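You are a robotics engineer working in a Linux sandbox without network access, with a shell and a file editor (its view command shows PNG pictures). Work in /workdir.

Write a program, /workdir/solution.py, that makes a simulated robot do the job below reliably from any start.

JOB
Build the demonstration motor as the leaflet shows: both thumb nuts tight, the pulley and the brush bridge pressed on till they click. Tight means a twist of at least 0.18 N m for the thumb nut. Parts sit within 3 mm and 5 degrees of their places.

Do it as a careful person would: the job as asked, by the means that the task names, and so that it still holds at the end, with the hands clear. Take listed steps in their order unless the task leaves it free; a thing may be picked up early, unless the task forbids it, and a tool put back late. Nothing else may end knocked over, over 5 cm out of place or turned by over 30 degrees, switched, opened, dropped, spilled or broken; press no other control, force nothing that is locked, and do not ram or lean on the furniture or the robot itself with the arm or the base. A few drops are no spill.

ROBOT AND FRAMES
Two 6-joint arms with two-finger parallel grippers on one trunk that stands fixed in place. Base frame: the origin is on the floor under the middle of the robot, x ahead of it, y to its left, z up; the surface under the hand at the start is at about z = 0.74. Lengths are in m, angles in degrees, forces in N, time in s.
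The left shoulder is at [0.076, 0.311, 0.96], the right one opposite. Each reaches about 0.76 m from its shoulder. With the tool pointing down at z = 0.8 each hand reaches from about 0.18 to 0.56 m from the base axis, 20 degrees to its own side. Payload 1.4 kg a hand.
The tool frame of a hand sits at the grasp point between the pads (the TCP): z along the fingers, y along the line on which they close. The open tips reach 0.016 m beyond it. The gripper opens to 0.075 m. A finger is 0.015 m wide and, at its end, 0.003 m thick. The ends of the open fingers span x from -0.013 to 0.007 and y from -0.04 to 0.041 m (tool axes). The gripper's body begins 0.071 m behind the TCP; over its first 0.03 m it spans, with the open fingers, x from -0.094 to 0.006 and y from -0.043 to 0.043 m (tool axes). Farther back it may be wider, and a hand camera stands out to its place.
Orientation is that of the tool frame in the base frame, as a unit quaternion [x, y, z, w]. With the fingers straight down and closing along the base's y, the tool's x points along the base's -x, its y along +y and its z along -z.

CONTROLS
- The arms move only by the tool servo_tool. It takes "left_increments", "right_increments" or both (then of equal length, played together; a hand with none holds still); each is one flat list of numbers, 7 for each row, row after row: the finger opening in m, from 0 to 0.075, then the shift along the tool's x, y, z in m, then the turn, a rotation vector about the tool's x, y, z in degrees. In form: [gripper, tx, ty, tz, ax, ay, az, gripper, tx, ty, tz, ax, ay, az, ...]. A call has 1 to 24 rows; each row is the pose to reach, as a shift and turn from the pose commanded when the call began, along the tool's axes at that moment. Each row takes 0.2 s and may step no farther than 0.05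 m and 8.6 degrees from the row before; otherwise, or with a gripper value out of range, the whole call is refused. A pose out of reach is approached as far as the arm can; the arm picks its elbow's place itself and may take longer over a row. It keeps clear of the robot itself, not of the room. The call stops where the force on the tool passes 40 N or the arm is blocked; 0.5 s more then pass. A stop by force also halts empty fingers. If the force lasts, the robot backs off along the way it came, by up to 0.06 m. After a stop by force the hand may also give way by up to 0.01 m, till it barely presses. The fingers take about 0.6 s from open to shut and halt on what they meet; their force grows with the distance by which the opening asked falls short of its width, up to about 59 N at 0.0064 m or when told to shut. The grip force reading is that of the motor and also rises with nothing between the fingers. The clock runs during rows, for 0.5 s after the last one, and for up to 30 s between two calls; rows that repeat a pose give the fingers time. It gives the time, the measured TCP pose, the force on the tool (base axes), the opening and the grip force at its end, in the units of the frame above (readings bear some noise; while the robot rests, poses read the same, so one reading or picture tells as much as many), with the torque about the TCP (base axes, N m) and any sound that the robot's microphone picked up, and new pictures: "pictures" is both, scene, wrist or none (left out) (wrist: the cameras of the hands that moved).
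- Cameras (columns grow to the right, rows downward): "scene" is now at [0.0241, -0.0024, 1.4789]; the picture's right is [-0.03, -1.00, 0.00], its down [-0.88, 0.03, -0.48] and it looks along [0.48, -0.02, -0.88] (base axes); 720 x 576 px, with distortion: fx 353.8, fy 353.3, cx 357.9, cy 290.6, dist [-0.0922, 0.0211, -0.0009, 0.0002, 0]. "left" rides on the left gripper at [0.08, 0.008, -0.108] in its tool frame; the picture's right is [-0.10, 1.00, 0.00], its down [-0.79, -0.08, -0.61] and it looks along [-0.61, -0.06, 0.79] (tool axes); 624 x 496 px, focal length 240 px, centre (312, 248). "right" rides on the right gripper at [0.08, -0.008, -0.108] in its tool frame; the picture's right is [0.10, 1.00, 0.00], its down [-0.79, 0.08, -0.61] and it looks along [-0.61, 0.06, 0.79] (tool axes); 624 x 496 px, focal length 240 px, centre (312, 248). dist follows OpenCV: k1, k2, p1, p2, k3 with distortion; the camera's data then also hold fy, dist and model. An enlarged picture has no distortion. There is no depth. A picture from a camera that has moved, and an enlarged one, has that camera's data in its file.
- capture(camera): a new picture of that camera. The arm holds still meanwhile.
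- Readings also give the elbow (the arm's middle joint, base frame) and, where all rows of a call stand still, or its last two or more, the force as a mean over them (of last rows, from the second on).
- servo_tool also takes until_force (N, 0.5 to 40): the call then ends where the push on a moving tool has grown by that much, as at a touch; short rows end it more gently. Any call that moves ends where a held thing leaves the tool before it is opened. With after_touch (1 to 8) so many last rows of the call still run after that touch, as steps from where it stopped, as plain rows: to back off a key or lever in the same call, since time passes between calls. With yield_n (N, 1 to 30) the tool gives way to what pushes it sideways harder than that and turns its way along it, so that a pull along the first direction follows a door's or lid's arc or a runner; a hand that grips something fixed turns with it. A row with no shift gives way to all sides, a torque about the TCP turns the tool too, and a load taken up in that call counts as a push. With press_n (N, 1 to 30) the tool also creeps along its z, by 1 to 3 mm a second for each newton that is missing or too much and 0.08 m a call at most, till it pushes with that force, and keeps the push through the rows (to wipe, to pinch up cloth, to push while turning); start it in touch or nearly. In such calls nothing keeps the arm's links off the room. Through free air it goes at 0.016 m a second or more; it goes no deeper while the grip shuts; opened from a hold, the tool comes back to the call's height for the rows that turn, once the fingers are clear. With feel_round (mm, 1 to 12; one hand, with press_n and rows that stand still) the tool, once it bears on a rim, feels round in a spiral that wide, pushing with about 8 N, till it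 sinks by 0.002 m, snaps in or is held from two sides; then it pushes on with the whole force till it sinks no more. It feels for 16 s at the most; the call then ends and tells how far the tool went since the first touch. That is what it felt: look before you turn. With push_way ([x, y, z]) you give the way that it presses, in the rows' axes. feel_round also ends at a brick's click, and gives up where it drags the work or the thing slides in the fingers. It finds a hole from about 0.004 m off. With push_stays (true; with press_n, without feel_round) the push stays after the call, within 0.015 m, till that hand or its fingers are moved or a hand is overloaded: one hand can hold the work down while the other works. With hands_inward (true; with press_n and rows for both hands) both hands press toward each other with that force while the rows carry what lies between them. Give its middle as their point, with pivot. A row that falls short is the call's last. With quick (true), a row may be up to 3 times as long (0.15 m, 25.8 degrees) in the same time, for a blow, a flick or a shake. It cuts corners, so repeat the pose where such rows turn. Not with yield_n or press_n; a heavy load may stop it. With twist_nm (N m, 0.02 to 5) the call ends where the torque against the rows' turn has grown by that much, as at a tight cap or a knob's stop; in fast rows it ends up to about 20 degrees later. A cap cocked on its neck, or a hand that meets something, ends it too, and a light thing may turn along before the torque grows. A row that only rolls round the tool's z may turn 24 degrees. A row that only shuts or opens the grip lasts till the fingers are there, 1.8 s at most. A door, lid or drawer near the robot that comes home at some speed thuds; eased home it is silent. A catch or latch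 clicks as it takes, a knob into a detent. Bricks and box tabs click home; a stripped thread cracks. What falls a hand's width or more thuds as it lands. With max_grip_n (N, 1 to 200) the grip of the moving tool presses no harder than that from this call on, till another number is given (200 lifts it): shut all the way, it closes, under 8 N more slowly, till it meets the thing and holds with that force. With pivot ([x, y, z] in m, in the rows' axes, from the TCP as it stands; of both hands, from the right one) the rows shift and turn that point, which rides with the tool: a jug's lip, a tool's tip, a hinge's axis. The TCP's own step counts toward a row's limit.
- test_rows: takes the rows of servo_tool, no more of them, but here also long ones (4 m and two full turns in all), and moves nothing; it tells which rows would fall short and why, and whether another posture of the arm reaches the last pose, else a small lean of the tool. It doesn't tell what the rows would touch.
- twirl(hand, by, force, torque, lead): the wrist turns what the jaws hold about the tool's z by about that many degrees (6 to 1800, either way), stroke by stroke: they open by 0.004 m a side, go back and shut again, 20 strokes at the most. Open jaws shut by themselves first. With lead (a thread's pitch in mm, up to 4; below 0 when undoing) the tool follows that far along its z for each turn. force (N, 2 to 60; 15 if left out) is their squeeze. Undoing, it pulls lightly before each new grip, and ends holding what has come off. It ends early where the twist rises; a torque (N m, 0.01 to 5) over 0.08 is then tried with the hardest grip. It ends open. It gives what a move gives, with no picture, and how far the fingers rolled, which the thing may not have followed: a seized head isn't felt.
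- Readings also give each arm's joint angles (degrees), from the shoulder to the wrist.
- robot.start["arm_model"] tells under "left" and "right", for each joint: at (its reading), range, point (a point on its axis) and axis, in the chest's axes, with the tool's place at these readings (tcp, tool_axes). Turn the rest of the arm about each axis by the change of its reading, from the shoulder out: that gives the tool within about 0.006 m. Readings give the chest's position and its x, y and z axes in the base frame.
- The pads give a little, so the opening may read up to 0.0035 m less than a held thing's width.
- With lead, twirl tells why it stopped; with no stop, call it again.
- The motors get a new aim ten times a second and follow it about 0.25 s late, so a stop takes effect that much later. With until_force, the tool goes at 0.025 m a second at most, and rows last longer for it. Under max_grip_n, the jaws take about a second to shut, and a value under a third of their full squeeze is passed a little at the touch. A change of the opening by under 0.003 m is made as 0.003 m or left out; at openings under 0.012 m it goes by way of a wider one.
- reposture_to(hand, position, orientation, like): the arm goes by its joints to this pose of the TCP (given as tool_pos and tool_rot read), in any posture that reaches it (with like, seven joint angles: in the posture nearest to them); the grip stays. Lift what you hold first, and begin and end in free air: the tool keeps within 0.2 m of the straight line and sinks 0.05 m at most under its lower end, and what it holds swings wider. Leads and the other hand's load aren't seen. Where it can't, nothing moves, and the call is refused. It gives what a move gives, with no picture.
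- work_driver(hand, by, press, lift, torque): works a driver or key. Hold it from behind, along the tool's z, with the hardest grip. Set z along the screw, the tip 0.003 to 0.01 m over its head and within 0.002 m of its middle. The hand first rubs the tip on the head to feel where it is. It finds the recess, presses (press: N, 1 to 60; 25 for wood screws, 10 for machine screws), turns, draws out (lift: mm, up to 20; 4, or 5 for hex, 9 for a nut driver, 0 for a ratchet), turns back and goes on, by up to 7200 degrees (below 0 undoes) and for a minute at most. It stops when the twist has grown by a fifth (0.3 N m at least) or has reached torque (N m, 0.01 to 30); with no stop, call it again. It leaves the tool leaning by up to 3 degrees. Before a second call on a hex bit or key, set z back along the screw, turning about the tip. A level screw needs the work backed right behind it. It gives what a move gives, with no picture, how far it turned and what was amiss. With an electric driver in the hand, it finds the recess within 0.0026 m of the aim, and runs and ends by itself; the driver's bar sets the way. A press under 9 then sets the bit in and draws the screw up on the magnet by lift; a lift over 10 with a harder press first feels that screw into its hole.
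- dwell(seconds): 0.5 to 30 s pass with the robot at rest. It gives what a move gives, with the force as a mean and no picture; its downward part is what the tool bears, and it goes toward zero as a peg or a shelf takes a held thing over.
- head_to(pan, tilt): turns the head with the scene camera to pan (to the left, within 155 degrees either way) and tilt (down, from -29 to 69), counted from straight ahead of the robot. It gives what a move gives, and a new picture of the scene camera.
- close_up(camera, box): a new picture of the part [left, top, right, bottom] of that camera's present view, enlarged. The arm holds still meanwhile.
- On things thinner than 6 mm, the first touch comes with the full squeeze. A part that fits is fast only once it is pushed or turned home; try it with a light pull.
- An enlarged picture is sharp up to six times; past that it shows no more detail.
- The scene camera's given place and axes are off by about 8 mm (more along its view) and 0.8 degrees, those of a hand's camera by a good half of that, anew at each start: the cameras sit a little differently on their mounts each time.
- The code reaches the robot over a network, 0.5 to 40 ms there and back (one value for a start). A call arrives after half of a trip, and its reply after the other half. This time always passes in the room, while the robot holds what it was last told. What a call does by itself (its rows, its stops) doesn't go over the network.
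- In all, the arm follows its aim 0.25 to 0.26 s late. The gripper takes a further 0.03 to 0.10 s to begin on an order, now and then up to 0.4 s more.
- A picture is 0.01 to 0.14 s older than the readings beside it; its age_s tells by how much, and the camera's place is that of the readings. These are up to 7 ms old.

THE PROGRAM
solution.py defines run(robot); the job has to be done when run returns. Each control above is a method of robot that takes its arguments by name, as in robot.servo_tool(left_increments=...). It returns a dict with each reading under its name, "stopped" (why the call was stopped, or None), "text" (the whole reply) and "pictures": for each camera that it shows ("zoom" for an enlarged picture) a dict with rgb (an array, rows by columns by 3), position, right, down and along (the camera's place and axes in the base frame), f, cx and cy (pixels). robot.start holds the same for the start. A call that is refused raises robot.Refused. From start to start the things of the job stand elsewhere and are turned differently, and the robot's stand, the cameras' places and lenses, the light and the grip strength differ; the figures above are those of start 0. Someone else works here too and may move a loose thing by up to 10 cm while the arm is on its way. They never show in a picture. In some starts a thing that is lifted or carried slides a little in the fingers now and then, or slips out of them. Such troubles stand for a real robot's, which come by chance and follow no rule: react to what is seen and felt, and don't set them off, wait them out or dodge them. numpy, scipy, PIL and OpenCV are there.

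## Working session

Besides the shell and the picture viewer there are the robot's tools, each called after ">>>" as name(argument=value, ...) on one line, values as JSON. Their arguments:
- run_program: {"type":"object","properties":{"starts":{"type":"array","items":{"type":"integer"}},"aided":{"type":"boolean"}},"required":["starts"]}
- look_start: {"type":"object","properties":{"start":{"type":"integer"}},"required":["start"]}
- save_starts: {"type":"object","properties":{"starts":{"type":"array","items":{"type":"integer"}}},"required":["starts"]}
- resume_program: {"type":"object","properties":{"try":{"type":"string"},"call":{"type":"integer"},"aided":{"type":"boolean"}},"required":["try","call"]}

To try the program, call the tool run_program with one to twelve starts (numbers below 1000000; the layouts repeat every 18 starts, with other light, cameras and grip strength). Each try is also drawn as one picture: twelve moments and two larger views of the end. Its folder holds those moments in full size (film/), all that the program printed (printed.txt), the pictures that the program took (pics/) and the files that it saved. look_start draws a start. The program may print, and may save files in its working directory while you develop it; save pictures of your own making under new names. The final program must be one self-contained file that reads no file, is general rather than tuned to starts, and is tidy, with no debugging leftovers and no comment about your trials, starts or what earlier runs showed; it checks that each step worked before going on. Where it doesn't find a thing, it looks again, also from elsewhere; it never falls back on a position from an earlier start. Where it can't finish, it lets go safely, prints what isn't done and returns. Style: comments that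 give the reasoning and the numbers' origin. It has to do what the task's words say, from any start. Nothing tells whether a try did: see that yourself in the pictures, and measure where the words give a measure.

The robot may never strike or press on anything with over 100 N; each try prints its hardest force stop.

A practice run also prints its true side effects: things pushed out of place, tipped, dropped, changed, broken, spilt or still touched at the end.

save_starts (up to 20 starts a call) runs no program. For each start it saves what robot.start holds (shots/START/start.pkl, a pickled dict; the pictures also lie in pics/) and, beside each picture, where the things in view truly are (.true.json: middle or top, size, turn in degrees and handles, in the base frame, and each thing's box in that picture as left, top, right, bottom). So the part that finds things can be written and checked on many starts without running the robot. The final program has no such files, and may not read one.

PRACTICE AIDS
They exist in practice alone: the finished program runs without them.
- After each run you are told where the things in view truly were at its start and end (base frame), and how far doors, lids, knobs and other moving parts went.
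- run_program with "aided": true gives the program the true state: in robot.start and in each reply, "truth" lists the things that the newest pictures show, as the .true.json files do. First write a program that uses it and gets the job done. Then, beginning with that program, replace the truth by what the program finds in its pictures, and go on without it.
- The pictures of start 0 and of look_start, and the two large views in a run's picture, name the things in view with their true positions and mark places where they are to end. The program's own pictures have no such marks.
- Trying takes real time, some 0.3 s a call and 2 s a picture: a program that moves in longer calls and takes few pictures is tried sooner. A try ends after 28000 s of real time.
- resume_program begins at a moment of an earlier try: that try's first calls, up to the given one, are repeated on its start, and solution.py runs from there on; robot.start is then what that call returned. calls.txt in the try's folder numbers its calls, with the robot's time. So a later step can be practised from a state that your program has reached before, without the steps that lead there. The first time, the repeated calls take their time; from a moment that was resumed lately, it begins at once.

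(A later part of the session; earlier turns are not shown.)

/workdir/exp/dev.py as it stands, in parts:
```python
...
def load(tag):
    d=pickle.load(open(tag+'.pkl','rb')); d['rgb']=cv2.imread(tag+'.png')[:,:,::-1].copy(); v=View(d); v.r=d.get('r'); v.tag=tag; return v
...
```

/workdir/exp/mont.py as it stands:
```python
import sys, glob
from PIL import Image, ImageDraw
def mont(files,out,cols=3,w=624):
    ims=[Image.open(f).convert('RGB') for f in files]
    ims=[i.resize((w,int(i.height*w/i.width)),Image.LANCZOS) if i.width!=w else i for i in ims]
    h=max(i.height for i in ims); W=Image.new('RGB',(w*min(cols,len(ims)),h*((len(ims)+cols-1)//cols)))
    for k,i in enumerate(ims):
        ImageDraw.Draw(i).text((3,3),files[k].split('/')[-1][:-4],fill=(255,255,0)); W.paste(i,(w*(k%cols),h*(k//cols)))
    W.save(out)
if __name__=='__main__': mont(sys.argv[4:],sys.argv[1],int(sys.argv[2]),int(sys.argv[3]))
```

```bash
cd /workdir; cat src/b_model.py src/c_parts.py src/d_vision.py
```

```text
# ---------------------------------------------------------------- shapes

class Shape:
    """A thing as points along its edges (to fit it to pictures) and convex solids (to tell
    what hides or touches what). Sizes are given in mm and kept in m."""

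    def __init__(self, step=2.0):
        self.step, self.rows, self.solids = step, [], []

    def edge(self, a, b, n1, n2, sharp=True, bevel=0.0, step=None):
        """A straight edge between two faces. One that isn't sharp shows only as an outline."""
        a, b = np.array(a, float), np.array(b, float)
        length = np.linalg.norm(b - a)
        n = max(1, int(length / (step or self.step) + 0.5))
        for t in (np.arange(n) + 0.5) / n:
            self.rows.append(np.r_[(a + t * (b - a)) * MM, (b - a) / length, n1, n2, sharp, bevel * MM])

    def solid(self, corners):
        V = np.array(corners, float) * MM
        planes = np.unique(ConvexHull(V).equations.round(7), axis=0)
        self.solids.append((planes, V))

    def block(self, x0, x1, y0, y1, z0, z1):
        self.solid([(x, y, z) for x in (x0, x1) for y in (y0, y1) for z in (z0, z1)])

    def prism(self, outline, lo, hi, axis=2, bevel=0.0, ends=(0, 1), step=None):
        """Edges of a counter-clockwise outline drawn out along an axis."""
        def at(p, h):
            return np.roll([p[0], p[1], h], axis - 2)
        pts = np.array(outline, float)
        sides = [at(unit((q[1] - p[1], p[0] - q[0])), 0) for p, q in zip(pts, np.roll(pts, -1, 0))]
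        for i, (p, q) in enumerate(zip(pts, np.roll(pts, -1, 0))):
            for k in ends:
                self.edge(at(p, (lo, hi)[k]), at(q, (lo, hi)[k]), sides[i], at((0, 0), 2 * k - 1), True, bevel, step)
            sharp = sides[i] @ sides[i - 1] < 0.8
            self.edge(at(p, lo), at(p, hi), sides[i], sides[i - 1], sharp, bevel * sharp, step)

    def box(self, x0, x1, y0, y1, z0, z1, **how):
        self.prism([(x0, y0), (x1, y0), (x1, y1), (x0, y1)], z0, z1, **how)
        self.block(x0, x1, y0, y1, z0, z1)

    def cylinder(self, r, lo, hi, centre=(0, 0), axis=2, n=20, ends=(0, 1), step=None):
        self.prism(circle(r, n) + centre, lo, hi, axis, ends=ends, step=step)
        self.solid([np.roll([*p, h], axis - 2) for p in circle(r, min(n, 10)) + centre for h in (lo, hi)])

    def ring(self, r, h, facing, centre=(0, 0), axis=2):
        """The rim of a hole in a flat face."""
        pts = [np.roll([*p, h], axis - 2) for p in circle(r, 12) * 1.035 + centre]
        normal = np.roll([0, 0, facing], axis - 2)
        for p, q in zip(pts, pts[1:] + pts[:1]):
            self.edge(p, q, normal, normal, step=99)

    def done(self):
        A = np.array(self.rows).reshape(-1, 14)
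        self.P, self.D, self.N1, self.N2 = A[:, 0:3], A[:, 3:6], A[:, 6:9], A[:, 9:12]
        self.sharp, self.bevel = A[:, 12] > 0, A[:, 13]
        self.corners = np.vstack([V for _, V in self.solids])
        del self.rows
        return self


def circle(r, n):
    a = np.arange(n) * 2 * np.pi / n
    return r * np.c_[np.cos(a), np.sin(a)]


def hidden(eye, P, things, margin=0.0004):
    """Which points lie behind a solid of the (shape, pose) pairs, seen from the eye."""
    out = np.zeros(len(P), bool)
    for shape, T in things:
        back = inv(T)
        o, Q = apply(back, eye), apply(back, P)
        for planes, _ in shape.solids:
            start = (planes[:, :3] @ o + planes[:, 3] + margin)[:, None]
            rate = planes[:, :3] @ (Q - o).T
            rate[np.abs(rate) < 1e-12] = 1e-12
            t = -start / rate
            out |= np.where(rate < 0, t, 0).max(0) < np.where(rate > 0, t, 1).min(0)
    return out


# ---------------------------------------------------------------- the kit and the hand
# All sizes in mm, measured by fitting these shapes to enlarged pictures. The base's frame lies
# on its plate: x toward the pulley's end, y toward the blue pocket and the threaded studs.

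TABLE, BOARD, PLATE = 0.74, 0.746, 0.758        # heights of the three surfaces (m)
POST_X, ROD_Y, ROD_TOP, STUD_TOP = 70, 16, 64, 73
PIN_X, PIN_Y, PIN_TOP = -41, 19, 13.5
POCKET_X, POCKET_Y, POCKET_TOP = 12, 36, 12.2
AXIS_Z = 50.4                                   # the shaft in the posts' slots


def make_base():
    s = Shape(3)
    s.box(-125, 125, -65, 65, -14.7, 0, bevel=1.5, step=6)
    s.block(-120, 120, -60, 60, -18, -14)
    for x in (-POST_X, POST_X):
        for y, top in ((-ROD_Y, ROD_TOP), (ROD_Y, STUD_TOP)):
            s.cylinder(2.9, 3, top - 1.5, (x, y), ends=())
            s.ring(1.75, top, 1, (x, y))
    for y in (-PIN_Y, PIN_Y):
        s.cylinder(1.9, 1, PIN_TOP - 2, (PIN_X, y), ends=())
    for y in (-POCKET_Y, POCKET_Y):
        x0, x1, y0, y1 = POCKET_X - 29.4, POCKET_X + 29.4, y - 14.4, y + 14.4
        s.prism([(x0, y0), (x1, y0), (x1, y1), (x0, y1)], 0, POCKET_TOP)
        s.prism([(x0 + 3.8, y0 + 3.8), (x0 + 3.8, y1 - 3.8), (x1 - 3.8, y1 - 3.8), (x1 - 3.8, y0 + 3.8)], 0, 8, ends=(0,))
        for wall in ((x0, x1, y0, y0 + 3.8), (x0, x1, y1 - 3.8, y1), (x0, x0 + 3.8, y0, y1), (x1 - 3.8, x1, y0, y1)):
            s.block(*wall, 0, POCKET_TOP - 0.8)
    for x in (-108, -90):                       # the two terminals
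        s.cylinder(6.1, 0, 4, (x, -48), n=12)
        s.cylinder(4.5, 4, 12.2, (x, -48), n=12, ends=(1,))
    return s.done()


def make_fingers(half):
    """Both fingers in the tool's frame, each half (mm) from the middle: thin plates with a
    straight edge on the camera's side and a slanting one on the other."""
    s = Shape(1.5)
    cuts = [(16, -4.9, 0, 2.7), (-10.7, -25.4, 0, 7.6), (-45, -60, 4.6, 20.8)]    # z, back x, inner y, outer y
    for side in (-1, 1):
        rims = [np.array([(7, half + y0, z), (7, half + y1, z), (x, half + y1, z), (x, half + y0, z)]) * (1, side, 1)
                for z, x, y0, y1 in cuts]
        for A, B in zip(rims, rims[1:]):
            s.solid(np.vstack([A, B]))
            faces = [unit(np.cross(A[(i + 1) % 4] - A[i], B[i] - A[i])) for i in range(4)]
            faces = [n * np.sign(n @ (a - A.mean(0))) for n, a in zip(faces, A)]
            for i in range(4):
                s.edge(A[i], B[i], faces[i], faces[i - 1], sharp=False)
                if A is rims[0]:
                    s.edge(A[i], A[(i + 1) % 4], faces[i], (0, 0, 1), sharp=False, step=1)
        s.solid([(x, side * (half + y), z) for z, back, out in ((-45, -60, 21), (-56, -90, 29), (-68, -90, 29))
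                 for x in (8, back) for y in (0, out)])
    s.block(-94, 9, -45, 45, -84, -58)
    s.block(-76, -12, -32, 32, -160, -84)
    return s.done()


BASE = make_base()


# ---------------------------------------------------------------- fitting shapes to pictures

class View:
    """An undistorted picture with its camera's pose."""

    def __init__(self, picture, T=None):
        self.rgb = np.asarray(picture['rgb'])
        self.f, self.c = picture['f'], np.array([picture['cx'], picture['cy']]) - 0.5
        if T is None:
            u, _, vt = np.linalg.svd(np.array([picture['right'], picture['down'], picture['along']]).T)
            T = pose(picture['position'], u @ vt)
        self.T, self.eye = T, T[:3, 3]
        self.size = np.array(self.rgb.shape[1::-1])
        self.blurred = {}

    def project(self, P):
        X = (np.asarray(P) - self.eye) @ self.T[:3, :3]
        return self.c + self.f * X[..., :2] / np.maximum(X[..., 2:], 1e-4)

    def ray(self, uv):
        uv = np.asarray(uv, float)
        return np.concatenate([(uv - self.c) / self.f, np.ones_like(uv[..., :1])], -1) @ self.T[:3, :3].T

    def on_level(self, uv, z):
        d = self.ray(uv)
        return self.eye + d * (z - self.eye[2]) / d[..., 2:]

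    def inside(self, uv, border=4):
        return np.all((uv > border) & (uv < self.size - 1 - border), axis=-1)

    def smooth(self, sigma):
        sigma = round(sigma * 2) / 2
        if sigma not in self.blurred:
            self.blurred[sigma] = cv2.GaussianBlur(self.rgb.astype(np.float32), (0, 0), sigma)
        return self.blurred[sigma]


def outline(shape, T, eye):
    """Points and directions (base frame) of the edges that face the eye, and their indices."""
    to_eye = apply(inv(T), eye) - shape.P
    to_eye /= np.linalg.norm(to_eye, axis=1, keepdims=True)
    a, b = (shape.N1 * to_eye).sum(1), (shape.N2 * to_eye).sum(1)
    keep = np.flatnonzero(np.where(shape.sharp, np.maximum(a, b) > 0.06, a * b < 0))
    P, D, both = shape.P[keep], shape.D[keep], shape.N1[keep] + shape.N2[keep]
    # A rounded edge shows where the sight line grazes it, or else at the middle of its arc.
    graze = np.cross(D, to_eye[keep])
    graze *= np.sign((graze * both).sum(1, keepdims=True))
    out = np.where((a * b < 0)[keep, None], graze, both)
    P = P + shape.bevel[keep, None] * (out / (np.linalg.norm(out, axis=1, keepdims=True) + 1e-9) - both)
    return apply(T, P), D @ T[:3, :3].T, keep


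def normals(view, P, D):
    uv = view.project(P)
    t = view.project(P + 1e-4 * D) - uv
    t /= np.linalg.norm(t, axis=-1, keepdims=True) + 1e-12
    return uv, np.stack([-t[..., 1], t[..., 0]], -1)


def in_sight(shape, T, view, others=()):
    """The edge points that the picture can show: places, pixels, normals and indices."""
    P, D, index = outline(shape, T, view.eye)
    uv, n = normals(view, P, D)
    ok = view.inside(uv)
    ok[ok] = ~hidden(view.eye, apply(T, shape.P[index[ok]]), [(shape, T), *others])
    return P[ok], uv[ok], n[ok], index[ok]


def steps_across(view, uv, n, reach):
    """Up to three steps in tone along each normal: their offsets (px) and how sure each is."""
    pitch = max(1.0, reach / 12)
    s = np.arange(-int(reach / pitch) - 2, int(reach / pitch) + 3) * pitch
    t = np.c_[n[:, 1], -n[:, 0]]
    image, profile = view.smooth(max(1.0, 0.7 * pitch)), 0
    for k in (-3, -1, 1, 3):
        grid = (uv[:, None] + s[:, None] * n[:, None] + k * math.sqrt(pitch) * t[:, None]).astype(np.float32)
        profile = profile + cv2.remap(image, grid, None, cv2.INTER_LINEAR, borderMode=cv2.BORDER_REPLICATE) / 4
    g = np.linalg.norm(profile[:, 2:] - profile[:, :-2], axis=2) / 2
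    left, mid, right = g[:, :-2], g[:, 1:-1], g[:, 2:]
    peak = np.where((mid > left) & (mid >= right), mid, 0)
    where = s[2:-2] + pitch * 0.5 * (left - right) / np.minimum(left - 2 * mid + right, -1e-9) * (peak > 0)
    peak = peak / (profile[:, 2:-2].mean(2) + 24)       # as contrast, so dim light changes nothing
    best = np.argsort(-peak, axis=1)[:, :3]
    peak = np.take_along_axis(peak, best, 1)
    return np.take_along_axis(where, best, 1), peak ** 3 / (peak ** 3 + 0.028 ** 3)


class Fit:
    """A fitted pose; support is the share of the edge points in sight that found a step."""

    def __init__(self, T, support=0.0, count=0, info=None):
        self.T, self.support, self.count, self.info = T, support, count, info


def fit(shape, T, views, others=(), reach=0.004, prior=None, stop=0.7):
    """Moves the pose till the shape's edges lie on steps in the pictures, from a wide search
    (reach, m) down to a narrow one. others: (shape, pose) pairs that may hide it.
    prior: (pose, 6 standard deviations: m along, then degrees about the base's axes)."""
    middle = shape.corners.mean(0)
    T0, spread = prior or (T, (0.02, 0.02, 0.02, 20, 20, 20))
    stiff = 1 / (np.array(spread) * np.r_[1, 1, 1, [np.pi / 180] * 3]) ** 2
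    scale = [v.f / max(np.linalg.norm(apply(T, middle) - v.eye), 0.05) for v in views]
    width, last = reach, False
    while not last:
        last = width * max(scale) <= 4.5 * stop
        seen = []
        for view, px in zip(views, scale):
            P, uv, n, _ = in_sight(shape, T, view, others)
            if len(P) > 3:
                r = max(width * px, 3.0)
                seen.append((view, apply(inv(T), P), uv, n, *steps_across(view, uv, n, r), r))
        if not seen:
            return Fit(T)
        for shrink in (0.5, 0.4, 0.3, 0.25):
            c = apply(T, middle)
            H = np.diag(stiff)
            g = stiff * np.r_[apply(T0, middle) - c, rotvec(T0[:3, :3] @ T[:3, :3].T)]
            found = count = 0
            for view, local, uv, n, offset, sure, r in seen:
                P = apply(T, local)
                X = (P - view.eye) @ view.T[:3, :3]
                miss = offset - ((view.project(P) - uv) * n).sum(1, keepdims=True)
                sigma = max(r * shrink, stop)
                w = sure * np.exp(-0.5 * (miss / sigma) ** 2)
                w /= w.sum(1, keepdims=True) + 0.15
                d = (np.c_[n, -(n * X[:, :2]).sum(1) / X[:, 2]] * (view.f / X[:, 2:])) @ view.T[:3, :3].T
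                J = np.c_[d, np.cross(P - c, d)]
                # Neighbouring points err together, so each counts as a fraction of a measurement.
                H += 0.2 / sigma ** 2 * (J.T * w.sum(1)) @ J
                g += 0.2 / sigma ** 2 * J.T @ (w * miss).sum(1)
                found += (sure * np.exp(-0.5 * (miss / (2 * stop)) ** 2)).max(1).sum()
                count += len(P)
            x = np.linalg.solve(H, g)
            T = pose(c + x[:3], turn(x[3:])) @ pose(-c) @ T
        width *= 0.55
    return Fit(T, found / count, count, H)
```

```bash
cd /workdir; cat exp/h.py exp/dev.py exp/e5.py exp/g3.py
```

```text
import time, os, pickle
np.set_printoptions(precision=4, suppress=True, linewidth=170)
LOG=open('log.txt','w')
def log(*a): print(*a,file=LOG,flush=True)
CAM={'left':pose((0.08,0.008,-0.1086),np.array([[-0.097,0.9953,0],[-0.787,-0.0767,-0.612],[-0.609,-0.0594,0.791]]).T),
     'right':pose((0.08,-0.008,-0.1086),np.array([[0.097,0.9953,0],[-0.787,0.0767,-0.612],[-0.609,0.0594,0.791]]).T)}
class H:
    def __init__(s,robot):
        s.robot=robot; s.r=robot.start; s.cmd={h:s.tool(h) for h in SIDE}; s.g={h:0.075 for h in SIDE}; s.n=0; s.truth=robot.start.get('truth'); s.shots=[]
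    def tool(s,h): return pose(s.r[h+'_tool_pos'],Rotation.from_quat(s.r[h+'_tool_rot']).as_matrix())
    def rows(s,h,Ts,g=None):
        out=[]
        for T in Ts:
            D=inv(s.cmd[h])@T; out+=[s.g[h] if g is None else g,*D[:3,3],*np.degrees(rotvec(D))]
        return [float(v) for v in out]
    def play(s,paths,**kw):
        n=max(len(p) for p in paths.values())
        for i in range(0,n,24):
            a={}
            for h,p in paths.items():
                p=(list(p)+[p[-1]]*n)[:n][i:i+24]; a[h+'_increments']=s.rows(h,p); s.cmd[h]=p[-1]
            s.r=s.robot.servo_tool(**a,**kw)
            if s.r['stopped']: log('STOP',s.r['stopped']); break
        return s.r
    def jpath(s,h,T):
        q0=ik(h,s.cmd[h]); q1=ik(h,T) if T.ndim==2 else T
        assert slack(q1)>0,(q1,)
        for n in range(1,80):
            P=[fk(h,q0+(q1-q0)*i/n) for i in range(n+1)]
            if all(d<0.04 and a<8 for d,a in (gap(A,B) for A,B in zip(P,P[1:]))): return P[1:]+[P[-1]]
    def line(s,h,T,step=0.02):
        d,a=gap(s.cmd[h],T); n=max(1,int(np.ceil(max(d/step,a/7))))
        return [blend(s.cmd[h],T,i/n) for i in range(1,n+1)]
    def go(s,h,T,**kw): return s.play({h:s.jpath(h,T)},**kw)
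    def park(s,hs=('left','right')): s.play({h:s.jpath(h,np.array([60*SIDE[h],5,95,80,90,0.])) for h in hs})
    def grip(s,h,g,**kw):
        s.g[h]=g; return s.play({h:[s.cmd[h]]},**kw)
    def keep(s,p,tag):
        from PIL import Image
        Image.fromarray(p['rgb']).save(f'{tag}.png')
        d={k:v for k,v in p.items() if k!='rgb'}; d['r']={k:v for k,v in s.r.items() if k not in('pictures',)}
        pickle.dump(d,open(f'{tag}.pkl','wb'))
    def cap(s,c,tag):
        r=s.robot.capture(camera=c); p=r['pictures'][c]; s.keep(p,tag); return p
    def zoom(s,c,P,half,tag):
        if c=='scene':
            p=s.scene; T=pose(p['position'],np.array([p['right'],p['down'],p['along']]).T); f,cx,cy,k,W,Hh=p['f'],p['cx'],p['cy'],p['dist'][0],720,576
        else: T=s.tool(c)@CAM[c]; f,cx,cy,k,W,Hh=239.7,312,248,0,624,496
        X=apply(inv(T),P); x=X[:2]/X[2]; u=np.array([cx,cy])+f*x*(1+k*x@x); w=f*half/X[2]
        box=[max(0,int(u[0]-w)),max(0,int(u[1]-w)),min(W,int(u[0]+w)),min(Hh,int(u[1]+w))]
        r=s.robot.close_up(camera=c,box=box); p=r['pictures']['zoom']; s.keep(p,tag); log(tag,box,p['rgb'].shape,r['text']); return p
    def head(s,pan=0,tilt=60):
        s.r=s.robot.head_to(pan=pan,tilt=tilt); s.scene=s.r['pictures']['scene']; s.keep(s.scene,'scene')
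    def thing(s,name,i=0): return [t for t in s.truth if t['name']==name][i]
def down(p,yaw=0,tilt=0): return pose(p)@rot('z',yaw)@DOWN@rot('y',tilt)
def viewpose(h,P,yaw,back,tilt=0,off=0.0):
    T=down((0,0,0),yaw,tilt); C=T@CAM[h]; d=unit(C[:3,2]-off*C[:3,1])
    return shifted(T,np.array(P)-d*back-C[:3,3])
import glob, pickle, time, sys, os
for _f in sorted(glob.glob('/workdir/src/*.py')): exec(compile(open(_f).read(),_f,'exec'))
np.set_printoptions(precision=4,suppress=True,linewidth=170)
def load(tag):
    d=pickle.load(open(tag+'.pkl','rb')); d['rgb']=cv2.imread(tag+'.png')[:,:,::-1].copy(); v=View(d); v.r=d.get('r'); v.tag=tag; return v
def draw(v,things,others=(),z=1,img=None,col=(0,255,0)):
    im=cv2.resize(v.rgb[:,:,::-1],None,fx=z,fy=z,interpolation=cv2.INTER_CUBIC) if img is None else img
    im=np.ascontiguousarray(im)
    for sh,T in things:
        for u in in_sight(sh,T,v,[t for t in things if t[1] is not T]+list(others))[1]:
            if np.abs(u).max()<5000: cv2.circle(im,tuple(int(x) for x in ((u+0.5)*z-0.5)*16),12,col,-1,cv2.LINE_AA,4)
    return im
def sheet(ims,out,cols=3,w=None):
    if w: ims=[cv2.resize(i,(w,int(i.shape[0]*w/i.shape[1])),interpolation=cv2.INTER_AREA) for i in ims]
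    h=max(i.shape[0] for i in ims); w=max(i.shape[1] for i in ims); cols=min(cols,len(ims))
    W=np.zeros((h*((len(ims)+cols-1)//cols),w*cols,3),np.uint8)
    for k,i in enumerate(ims): W[h*(k//cols):h*(k//cols)+i.shape[0],w*(k%cols):w*(k%cols)+i.shape[1]]=i
    cv2.imwrite(out,W)
def pnp(v,P,uv):
    K=np.array([[v.f,0,v.c[0]],[0,v.f,v.c[1]],[0,0,1]])
    ok,r,t=cv2.solvePnP(np.array(P,float)*MM,np.array(uv,float),K,None,flags=cv2.SOLVEPNP_SQPNP)
    r,t=cv2.solvePnPRefineLM(np.array(P,float)*MM,np.array(uv,float),K,None,r,t)
    return v.T@pose(t.ravel(),turn(r.ravel()))
def tri(obs):
    A=np.zeros((3,3)); b=np.zeros(3)
    for v,T,uv in obs:
        o=apply(inv(T),v.eye); d=unit(T[:3,:3].T@v.ray(uv)); M=np.eye(3)-np.outer(d,d); A+=M; b+=M@o
    return np.linalg.solve(A,b)/MM
def onplane(v,T,uv,axis,val):
    o=apply(inv(T),v.eye); d=T[:3,:3].T@v.ray(uv); return (o+d*(val*MM-o[axis])/d[axis])/MM
def calib(builder,params,free,obs,iters=6,reach=0.002,verbose=True):
    """obs: list of [views,T,others]"""
    params=dict(params)
    for it in range(iters):
        sh=builder(**params); alts=[builder(**{**params,k:params[k]+0.01}) for k in free]
        Hs=np.eye(len(free))*0.5; gs=np.zeros(len(free)); sup=[]
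        rr=reach*(0.6**min(it,3))
        for o in obs:
            views,T,others=o[:3]
            F=fit(sh,T,views,others,reach=max(rr,0.001),prior=o[3] if len(o)>3 else None); T=o[1]=F.T; sup.append(F.support)
            n6=6+len(free); H=np.zeros((n6,n6)); g=np.zeros(n6); H[:6,:6]=np.diag([1e3]*3+[10]*3)
            if len(o)>3: H[:6,:6]=np.diag(1/(np.array(o[3][1])*np.r_[1,1,1,[np.pi/180]*3])**2)
            for v in views:
                P,uv,n,keep=in_sight(sh,T,v,others)
                if len(P)<5: continue
                r=max(3,rr*v.f/np.linalg.norm(T[:3,3]-v.eye))
                off,sure=steps_across(v,uv,n,r); sg=max(0.7,r*0.3)
                w=sure*np.exp(-0.5*(off/sg)**2); w/=w.sum(1,keepdims=True)+0.15
                X=(P-v.eye)@v.T[:3,:3]; d=(np.c_[n,-(n*X[:,:2]).sum(1)/X[:,2]]*(v.f/X[:,2:]))@v.T[:3,:3].T
                cols=[]
                for a in alts:
                    if len(a.P)!=len(sh.P): cols.append(np.zeros(len(P))); continue
                    P2,_,k2=outline(a,T,v.eye); full=np.full((len(a.P),3),np.nan); full[k2]=P2
                    cols.append(np.nan_to_num(((full[keep]-P)*d).sum(1)/0.01))
                J=np.c_[d,np.cross(P-T[:3,3],d),np.array(cols).T]
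                H+=(J.T*w.sum(1))@J/sg**2; g+=J.T@(w*off).sum(1)/sg**2
            K=np.linalg.solve(H[:6,:6],H[:6,6:]); Hs+=H[6:,6:]-H[6:,:6]@K; gs+=g[6:]-K.T@g[:6]
        x=np.linalg.solve(Hs,gs)
        for k,dx in zip(free,x): params[k]+=float(np.clip(1.3*dx,-1,1))
        if verbose and (it==iters-1): print(it,'sup %.2f'%np.mean(sup),' '.join(f'{k}={params[k]:.2f}' for k in free))
    return params
def truthpose(t):
    return pose(t['centre'])@rot('z',t['yaw'])
import inspect
defaults=lambda f:{k:float(p.default) for k,p in inspect.signature(f).parameters.items()}
def tpics(name,starts=range(1,13)):
    for s in starts:
        tr=[t for t in pickle.load(open(f'/workdir/runs/005_start{s}/scene.pkl','rb'))['r']['truth']]
        for i,t in enumerate(tr):
            if t['name']==name: yield s,t,load(f'/workdir/runs/005_start{s}/t{i}')
tool=lambda r,h: pose(r[h+'_tool_pos'],Rotation.from_quat(r[h+'_tool_rot']).as_matrix())
def reframe(v,T): 
    w=View({'rgb':v.rgb,'f':v.f,'cx':v.c[0]+.5,'cy':v.c[1]+.5},T); w.r=v.r; return w
def six(T): return np.r_[T[:3,3]*1000,np.degrees(rotvec(T))]
def run(robot):
    b=H(robot); b.park(); b.head(); b.truth=b.r['truth']
    for i,y in enumerate((0.22,-0.3)): b.zoom('scene',(0.41,y,0.76),0.33,f'over{i}')
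    for i,t in enumerate(b.truth):
        if 'board' in t['name'] or 'leaf' in t['name']: continue
        b.zoom('scene',t['centre'],0.15 if 'base' in t['name'] else 0.11,f't{i}')
    B=b.thing('motor base'); P=np.array([*B['centre'][:2],0.76]); rng=np.random.default_rng(1)
    for h in SIDE:
        n=0
        while n<16:
            q=rng.uniform([-75,0,40,-30,45,-110],[75,70,130,85,135,110]); T=fk(h,q); C=T@CAM[h]; X=apply(inv(C),P); W=links(h,q)[3][:3,3]
            if not(0.9<T[2,3]<1.0 and C[2,3]>0.92 and W[2]>0.98 and 0.25<T[0,3]<0.48 and W[0]<0.48 and 0.17<X[2]<0.36 and abs(X[0])<0.6*X[2] and -0.7*X[2]<X[1]<-0.1*X[2]): continue
            path=b.jpath(h,q)
            if min(p[2,3] for p in path)<0.88 or max(p[0,3] for p in path)>0.52: continue
            b.play({h:path}); b.cap(h,f'{h}{n}'); n+=1
        b.park()
exec(open('/workdir/exp/dev.py').read())
def post(w=26,t=9,h=54,bev=0.5,hy=16,hr=3.7,g0=7,g1=3.5,gz=3,gb=8):
    s=Shape(2)
    s.prism([(-w,0),(w,0),(w,h),(g0,h),(g1,h-gz),(g1,h-gb),(-g1,h-gb),(-g1,h-gz),(-g0,h),(-w,h)],-t,t,axis=0,bevel=0)
    s.block(-t,t,-w,w,0,h-gb)
    for k in (-1,1):
        s.solid([(x,k*y,z) for x in (-t,t) for y,z in ((w,0),(w,h),(g0,h),(g1,h-gz),(g1,0))]); s.ring(hr,h,1,(0,k*hy)); s.ring(hr,0,-1,(0,k*hy))
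    return s.done()
def bar(w=26,t=9,h=12,bev=0.5,hy=16,hr=3.7):
    s=Shape(2); s.box(-t,t,-w,w,0,h,bevel=bev)
    for k in (-1,1): s.ring(hr,h,1,(0,k*hy)); s.ring(hr,0,-1,(0,k*hy))
    return s.done()
def magnet(w=25,t=10,h=70,bev=1):
    s=Shape(2.5); s.box(-w,w,-t,t,0,h,bevel=bev); return s.done()
def nut(r=12.9,h=15,hr=3):
    s=Shape(2); s.cylinder(r,0,h,n=28); s.ring(hr,h,1); return s.done()
def pulley(r=17,h=15,hr=3,f=4,gr=14):
    s=Shape(2); s.cylinder(r,0,f,n=32); s.cylinder(r,h-f,h,n=32); s.cylinder(gr,f,h-f,ends=()); s.ring(hr,h,1); return s.done()
if __name__=='__main__':
  R='/workdir/runs/004_start0/'; ims=[]
  for f,name,tag,T0,fix in ((post,'bearing post','post0',pose((0.325,0.225,0.746))@rot('z',40),'h'),(bar,'bearing bar','bar1',pose((0.453,0.199,0.746))@rot('z',-51),'w'),(magnet,'blue magnet','blue70',pose((0.392,-0.351,0.746))@rot('z',8),'h'),(nut,'thumb nut','nut0',pose((0.457,0.347,0.746)),'r'),(pulley,'pulley',None,None,'r')):
    sh=f(); obs=[]; cands=[(load(R+tag),T0,0)] if tag else []
    cands+=[(v,pose((*t['centre'][:2],t['foot_top_z'][0]))@rot('z',t['yaw']),1) for s,t,v in tpics(name) if t['tilt']==0]
    for v,T0,sc in cands:
        pr=(0.01,0.01,0.01,1,1,3) if sc else (0.01,0.01,0.01,4,4,4)
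        Fs=[fit(sh,shifted(T0,v.T[:3,:3]@(dx,dy,0)),[v],reach=0.005,prior=(T0,pr)) for dx in (-0.012,-0.006,0,0.006,0.012) for dy in (-0.012,-0.006,0,0.006,0.012)]
        F=max(Fs,key=lambda F:F.support)
        if F.support>0.4: obs.append([[v],F.T,[],(T0,pr)])
    p=defaults(f); print(name,len(obs),len(cands)); p=calib(f,p,[k for k in p if k!=fix],obs,iters=8); sh=f(**p)
    for o in obs[:2]:
        v=o[0][0]; im=draw(v,[(sh,o[1])],z=2); c=(v.project(apply(o[1],sh.corners.mean(0)))*2).astype(int); w=int(2*v.f*np.linalg.norm(np.ptp(sh.corners,axis=0))*0.55/np.linalg.norm(o[1][:3,3]-v.eye))
        ims.append(cv2.resize(cv2.getRectSubPix(im,(2*w,2*w),(float(c[0]),float(c[1]))),(380,380),interpolation=cv2.INTER_AREA))
  sheet(ims,'/tmp/a.png',5)
```

View /workdir/start0/pics/000_scene.png

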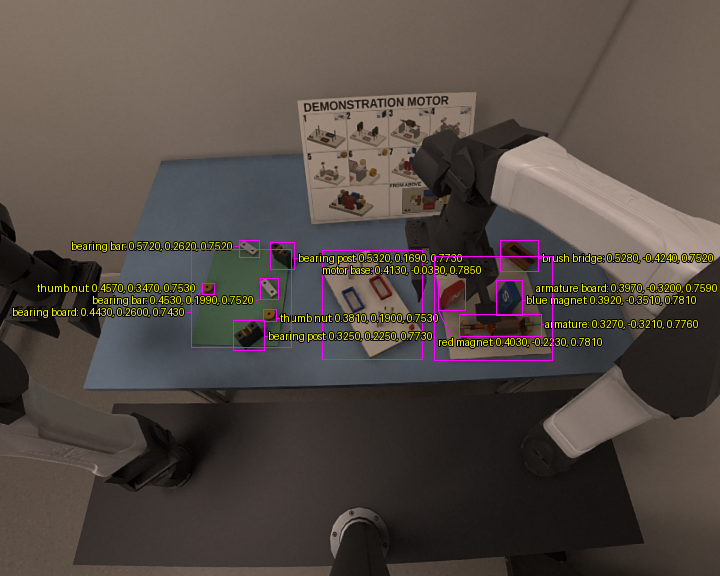

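```bash
cd /workdir; ls runs runs/00[1-3]_start0 runs/00[1-3]_start0/pics | head -120; python3 -c "
import pickle
r=pickle.load(open('runs/005_start1/scene.pkl','rb'))['r']
for t in r['truth']: print(t)
"; cat shots/0/pics/*.true.json | head -50
```

```text
runs:
002_start0
003_start0
003_start1
003_start2
003_start3
004_start0
005_start1
005_start10
005_start11
005_start12
005_start2
005_start3
005_start4
005_start5
005_start6
005_start7
005_start8
005_start9
006_start13
007_start13
007_start14
007_start15
007_start16
007_start17

runs/002_start0:
calls.txt
film
film.png
pics
printed.txt
solution.py

runs/002_start0/pics:
000_left.json
000_left.png
000_right.json
000_right.png
000_scene.json
000_scene.png
001_scene.json
001_scene.png
002_zoom.json
002_zoom.png
003_zoom.json
003_zoom.png
004_zoom.json
004_zoom.png
005_zoom.json
005_zoom.png
006_zoom.json
006_zoom.png
007_zoom.json
007_zoom.png
008_zoom.json
008_zoom.png
009_zoom.json
009_zoom.png

runs/003_start0:
calls.txt
film
film.png
pics
printed.txt
solution.py

runs/003_start0/pics:
000_left.json
000_left.png
000_right.json
000_right.png
000_scene.json
000_scene.png
002_scene.json
002_scene.png
003_zoom.json
003_zoom.png
004_zoom.json
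004_zoom.png
005_zoom.json
005_zoom.png
{'name': 'motor base', 'centre': [0.511, -0.082, 0.785], 'size': [0.25, 0.13, 0.091], 'yaw': 171.0, 'tilt': 0, 'foot_top_z': [0.74, 0.831]}
{'name': 'bearing post', 'centre': [0.34, 0.186, 0.767], 'size': [0.018, 0.052, 0.054], 'yaw': -136.0, 'tilt': 0, 'foot_top_z': [0.74, 0.794]}
{'name': 'bearing bar', 'centre': [0.541, 0.046, 0.752], 'size': [0.018, 0.052, 0.012], 'yaw': 80.0, 'tilt': 0, 'foot_top_z': [0.746, 0.758]}
{'name': 'bearing post', 'centre': [0.468, 0.277, 0.749], 'size': [0.018, 0.052, 0.054], 'yaw': 105.0, 'tilt': 90, 'foot_top_z': [0.74, 0.758]}
{'name': 'bearing bar', 'centre': [0.572, 0.163, 0.752], 'size': [0.018, 0.052, 0.012], 'yaw': 87.0, 'tilt': 0, 'foot_top_z': [0.746, 0.758]}
{'name': 'armature', 'centre': [0.41, -0.41, 0.776], 'size': [0.044, 0.044, 0.185], 'yaw': 0.0, 'tilt': 90, 'foot_top_z': [0.754, 0.798]}
{'name': 'red magnet', 'centre': [0.358, -0.297, 0.781], 'size': [0.05, 0.02, 0.07], 'yaw': 101.0, 'tilt': 0, 'foot_top_z': [0.746, 0.816]}
{'name': 'blue magnet', 'centre': [0.602, -0.42, 0.781], 'size': [0.05, 0.02, 0.07], 'yaw': 148.0, 'tilt': 0, 'foot_top_z': [0.746, 0.816]}
{'name': 'thumb nut', 'centre': [0.6, 0.035, 0.75], 'size': [0.026, 0.026, 0.015], 'yaw': 35.0, 'tilt': 30, 'foot_top_z': [0.735, 0.766]}
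{'name': 'thumb nut', 'centre': [0.401, 0.132, 0.753], 'size': [0.026, 0.026, 0.015], 'yaw': 76.0, 'tilt': 0, 'foot_top_z': [0.746, 0.761]}
{'name': 'pulley', 'centre': [0.342, -0.413, 0.752], 'size': [0.034, 0.034, 0.015], 'yaw': -28.0, 'tilt': 15, 'foot_top_z': [0.738, 0.765]}
{'name': 'brush bridge', 'centre': [0.609, -0.538, 0.752], 'size': [0.016, 0.052, 0.08], 'yaw': -82.0, 'tilt': 86, 'foot_top_z': [0.74, 0.765]}
{'name': 'armature board', 'centre': [0.48, -0.41, 0.759], 'size': [0.23, 0.26, 0.039], 'yaw': -90.0, 'tilt': 0, 'foot_top_z': [0.74, 0.779]}
{"time_s": 0.0, "things": [{"name": "motor base", "centre": [0.413, -0.038, 0.785], "size": [0.25, 0.13, 0.091], "yaw": 25.0, "tilt": 0, "foot_top_z": [0.74, 0.831], "box": [0, 198, 132, 310]}, {"name": "bearing post", "centre": [0.325, 0.225, 0.773], "size": [0.018, 0.052, 0.054], "yaw": 40.0, "tilt": 0, "foot_top_z": [0.746, 0.8], "box": [123, 181, 169, 231]}, {"name": "bearing bar", "centre": [0.572, 0.262, 0.752], "size": [0.018, 0.052, 0.012], "yaw": 141.0, "tilt": 0, "foot_top_z": [0.746, 0.758]}, {"name": "bearing post", "centre": [0.532, 0.169, 0.773], "size": [0.018, 0.052, 0.054], "yaw": 141.0, "tilt": 0, "foot_top_z": [0.746, 0.8], "box": [157, 281, 187, 309]}, {"name": "bearing bar", "centre": [0.453, 0.199, 0.752], "size": [0.018, 0.052, 0.012], "yaw": -51.0, "tilt": 0, "foot_top_z": [0.746, 0.758], "box": [160, 250, 194, 273]}, {"name": "armature", "centre": [0.327, -0.321, 0.776], "size": [0.044, 0.044, 0.185], "yaw": 1.0, "tilt": 90, "foot_top_z": [0.754, 0.798]}, {"name": "red magnet", "centre": [0.403, -0.223, 0.781], "size": [0.05, 0.02, 0.07], "yaw": -59.0, "tilt": 0, "foot_top_z": [0.746, 0.816]}, {"name": "blue magnet", "centre": [0.392, -0.351, 0.781], "size": [0.05, 0.02, 0.07], "yaw": 8.0, "tilt":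 0, "foot_top_z": [0.746, 0.816]}, {"name": "thumb nut", "centre": [0.457, 0.347, 0.753], "size": [0.026, 0.026, 0.015], "yaw": 64.0, "tilt": 0, "foot_top_z": [0.746, 0.761], "box": [255, 252, 264, 266]}, {"name": "thumb nut", "centre": [0.381, 0.19, 0.753], "size": [0.026, 0.026, 0.015], "yaw": -25.0, "tilt": 0, "foot_top_z": [0.746, 0.761], "box": [141, 224, 161, 240]}, {"name": "pulley", "centre": [0.566, -0.208, 0.747], "size": [0.034, 0.034, 0.015], "yaw": 11.0, "tilt": 0, "foot_top_z": [0.74, 0.755], "box": [22, 300, 46, 315]}, {"name": "brush bridge", "centre": [0.528, -0.424, 0.752], "size": [0.016, 0.052, 0.08], "yaw": -51.0, "tilt": 90, "foot_top_z": [0.74, 0.764]}, {"name": "armature board", "centre": [0.397, -0.32, 0.759], "size": [0.23, 0.26, 0.039], "yaw": -89.0, "tilt": 0, "foot_top_z": [0.74, 0.779], "box": [0, 279, 22, 297]}, {"name": "bearing board", "centre": [0.443, 0.26, 0.743], "size": [0.2, 0.26, 0.006], "yaw": -93.0, "tilt": 0, "foot_top_z": [0.74, 0.746], "box": [114, 182, 275, 297]}]}{"time_s": 0.0, "things": [{"name": "motor base", "centre": [0.413, -0.038, 0.785], "size": [0.25, 0.13, 0.091], "yaw": 25.0, "tilt": 0, "foot_top_z": [0.74, 0.831], "box": [303, 124, 410, 274]}, {"name": "bearing post", "centre": [0.325, 0.225, 0.773], "size": [0.018, 0.052, 0.054], "yaw": 40.0, "tilt": 0, "foot_top_z": [0.746, 0.8], "box": [519, 163, 589, 206]}, {"name": "bearing bar", "centre": [0.572, 0.262, 0.752], "size": [0.018, 0.052, 0.012], "yaw": 141.0, "tilt": 0, "foot_top_z": [0.746, 0.758], "box": [467, 275, 487, 293]}, {"name": "bearing post", "centre": [0.532, 0.169, 0.773], "size": [0.018, 0.052, 0.054], "yaw": 141.0, "tilt": 0, "foot_top_z": [0.746, 0.8], "box": [436, 260, 467, 295]}, {"name": "bearing bar", "centre": [0.453, 0.199, 0.752], "size":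 [0.018, 0.052, 0.012], "yaw": -51.0, "tilt": 0, "foot_top_z": [0.746, 0.758], "box": [472, 228, 489, 254]}, {"name": "armature", "centre": [0.327, -0.321, 0.776], "size": [0.044, 0.044, 0.185], "yaw": 1.0, "tilt": 90, "foot_top_z": [0.754, 0.798], "box": [93, 131, 244, 171]}, {"name": "red magnet", "centre": [0.403, -0.223, 0.781], "size": [0.05, 0.02, 0.07], "yaw": -59.0, "tilt": 0, "foot_top_z": [0.746, 0.816], "box": [228, 189, 270, 235]}, {"name": "blue magnet", "centre": [0.392, -0.351, 0.781], "size": [0.05, 0.02, 0.07], "yaw": 8.0, "tilt": 0, "foot_top_z": [0.746, 0.816], "box": [131, 171, 182, 226]}, {"name": "thumb nut", "centre": [0.457, 0.347, 0.753], "size": [0.026, 0.026, 0.015], "yaw": 64.0, "tilt": 0, "foot_top_z": [0.746, 0.761], "box": [541, 242, 560, 255]}, {"name": "thumb nut", "centre": [0.381, 0.19, 0.753], "size": [0.026, 0.026, 0.015], "yaw": -25.0, "tilt": 0, "foot_top_z": [0.746, 0.761], "box": [490, 201, 511, 217]}, {"name": "pulley", "centre": [0.566, -0.208, 0.747], "size": [0.034, 0.034, 0.015], "yaw": 11.0, "tilt": 0, "foot_top_z": [0.74, 0.755], "box": [256, 263, 274, 279]}, {"name": "brush bridge", "centre": [0.528, -0.424, 0.752], "size": [0.016, 0.052, 0.08], "yaw": -51.0, "tilt": 90, "foot_top_z": [0.74, 0.764], "box": [117, 231, 175, 272]}, {"name": "armature board", "centre": [0.397, -0.32, 0.759], "size": [0.23, 0.26, 0.039], "yaw": -89.0, "tilt": 0, "foot_top_z": [0.74, 0.779], "box": [66, 84, 268, 255]}, {"name": "bearing board", "centre": [0.443, 0.26, 0.743], "size": [0.2, 0.26, 0.006], "yaw": -93.0, "tilt": 0, "foot_top_z": [0.74, 0.746], "box": [431, 162, 618, 285]}]}{"time_s": 0.0, "things": [{"name": "motor base", "centre": [0.413, -0.038, 0.785], "size": [0.25, 0.13, 0.091], "yaw": 25.0, "tilt": 0, "foot_top_z": [0.74, 0.831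], "box": [322, 250, 422, 359]}, {"name": "bearing post", "centre": [0.325, 0.225, 0.773], "size": [0.018, 0.052, 0.054], "yaw": 40.0, "tilt": 0, "foot_top_z": [0.746, 0.8], "box": [233, 320, 264, 350]}, {"name": "bearing bar", "centre": [0.572, 0.262, 0.752], "size": [0.018, 0.052, 0.012], "yaw": 141.0, "tilt": 0, "foot_top_z": [0.746, 0.758], "box": [239, 240, 259, 257]}, {"name": "bearing post", "centre": [0.532, 0.169, 0.773], "size": [0.018, 0.052, 0.054], "yaw": 141.0, "tilt": 0, "foot_top_z": [0.746, 0.8], "box": [270, 242, 294, 269]}, {"name": "bearing bar", "centre": [0.453, 0.199, 0.752], "size": [0.018, 0.052, 0.012], "yaw": -51.0, "tilt": 0, "foot_top_z": [0.746, 0.758], "box": [260, 278, 278, 299]}, {"name": "armature", "centre": [0.327, -0.321, 0.776], "size": [0.044, 0.044, 0.185], "yaw": 1.0, "tilt": 90, "foot_top_z": [0.754, 0.798], "box": [459, 314, 541, 336]}, {"name": "red magnet", "centre": [0.403, -0.223, 0.781], "size": [0.05, 0.02, 0.07], "yaw": -59.0, "tilt": 0, "foot_top_z": [0.746, 0.816], "box": [438, 279, 465, 310]}, {"name": "blue magnet", "centre": [0.392, -0.351, 0.781], "size": [0.05, 0.02, 0.07], "yaw": 8.0, "tilt": 0, "foot_top_z": [0.746, 0.816], "box": [496, 280, 522, 315]}, {"name": "thumb nut", "centre": [0.457, 0.347, 0.753], "size": [0.026, 0.026, 0.015], "yaw": 64.0, "tilt": 0, "foot_top_z": [0.746, 0.761], "box": [202, 283, 214, 294]}, {"name": "thumb nut", "centre": [0.381, 0.19, 0.753], "size": [0.026, 0.026, 0.015], "yaw": -25.0, "tilt": 0, "foot_top_z": [0.746, 0.761], "box": [263, 309, 276, 321]}, {"name": "pulley", "centre": [0.566, -0.208, 0.747], "size": [0.034, 0.034, 0.015], "yaw": 11.0, "tilt": 0, "foot_top_z": [0.74, 0.755]}, {"name": "brush bridge", "centre": [0.528, -0.424, 0.752], "size": [0.016, 0.052, 0.08], "yaw":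 -51.0, "tilt": 90, "foot_top_z": [0.74, 0.764], "box": [500, 240, 538, 271]}, {"name": "armature board", "centre": [0.397, -0.32, 0.759], "size": [0.23, 0.26, 0.039], "yaw": -89.0, "tilt": 0, "foot_top_z": [0.74, 0.779], "box": [434, 256, 552, 360]}, {"name": "bearing board", "centre": [0.443, 0.26, 0.743], "size": [0.2, 0.26, 0.006], "yaw": -93.0, "tilt": 0, "foot_top_z": [0.74, 0.746], "box": [191, 249, 291, 347]}]}
```

```bash
cd /workdir; python3 exp/mont.py /tmp/a.png 3 520 runs/002_start0/pics/00[2-9]_zoom.png; ls runs/004_start0/*.png
```

```text
runs/004_start0/arma-60.png
runs/004_start0/arma0.png
runs/004_start0/bar1.png
runs/004_start0/base0.png
runs/004_start0/base0z.png
runs/004_start0/base0z0.png
runs/004_start0/base0z1.png
runs/004_start0/base1.png
runs/004_start0/base1z.png
runs/004_start0/base1z0.png
runs/004_start0/base1z1.png
runs/004_start0/base3.png
runs/004_start0/base3z.png
runs/004_start0/base3z0.png
runs/004_start0/base3z1.png
runs/004_start0/blue70.png
runs/004_start0/film.png
runs/004_start0/g0.png
runs/004_start0/g25.png
runs/004_start0/g50.png
runs/004_start0/g75.png
runs/004_start0/gz0.png
runs/004_start0/gz25.png
runs/004_start0/gz50.png
runs/004_start0/gz75.png
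runs/004_start0/nut0.png
runs/004_start0/post0.png
runs/004_start0/red 20.png
runs/004_start0/sbase0.png
runs/004_start0/sbase1.png
runs/004_start0/scene.png
```

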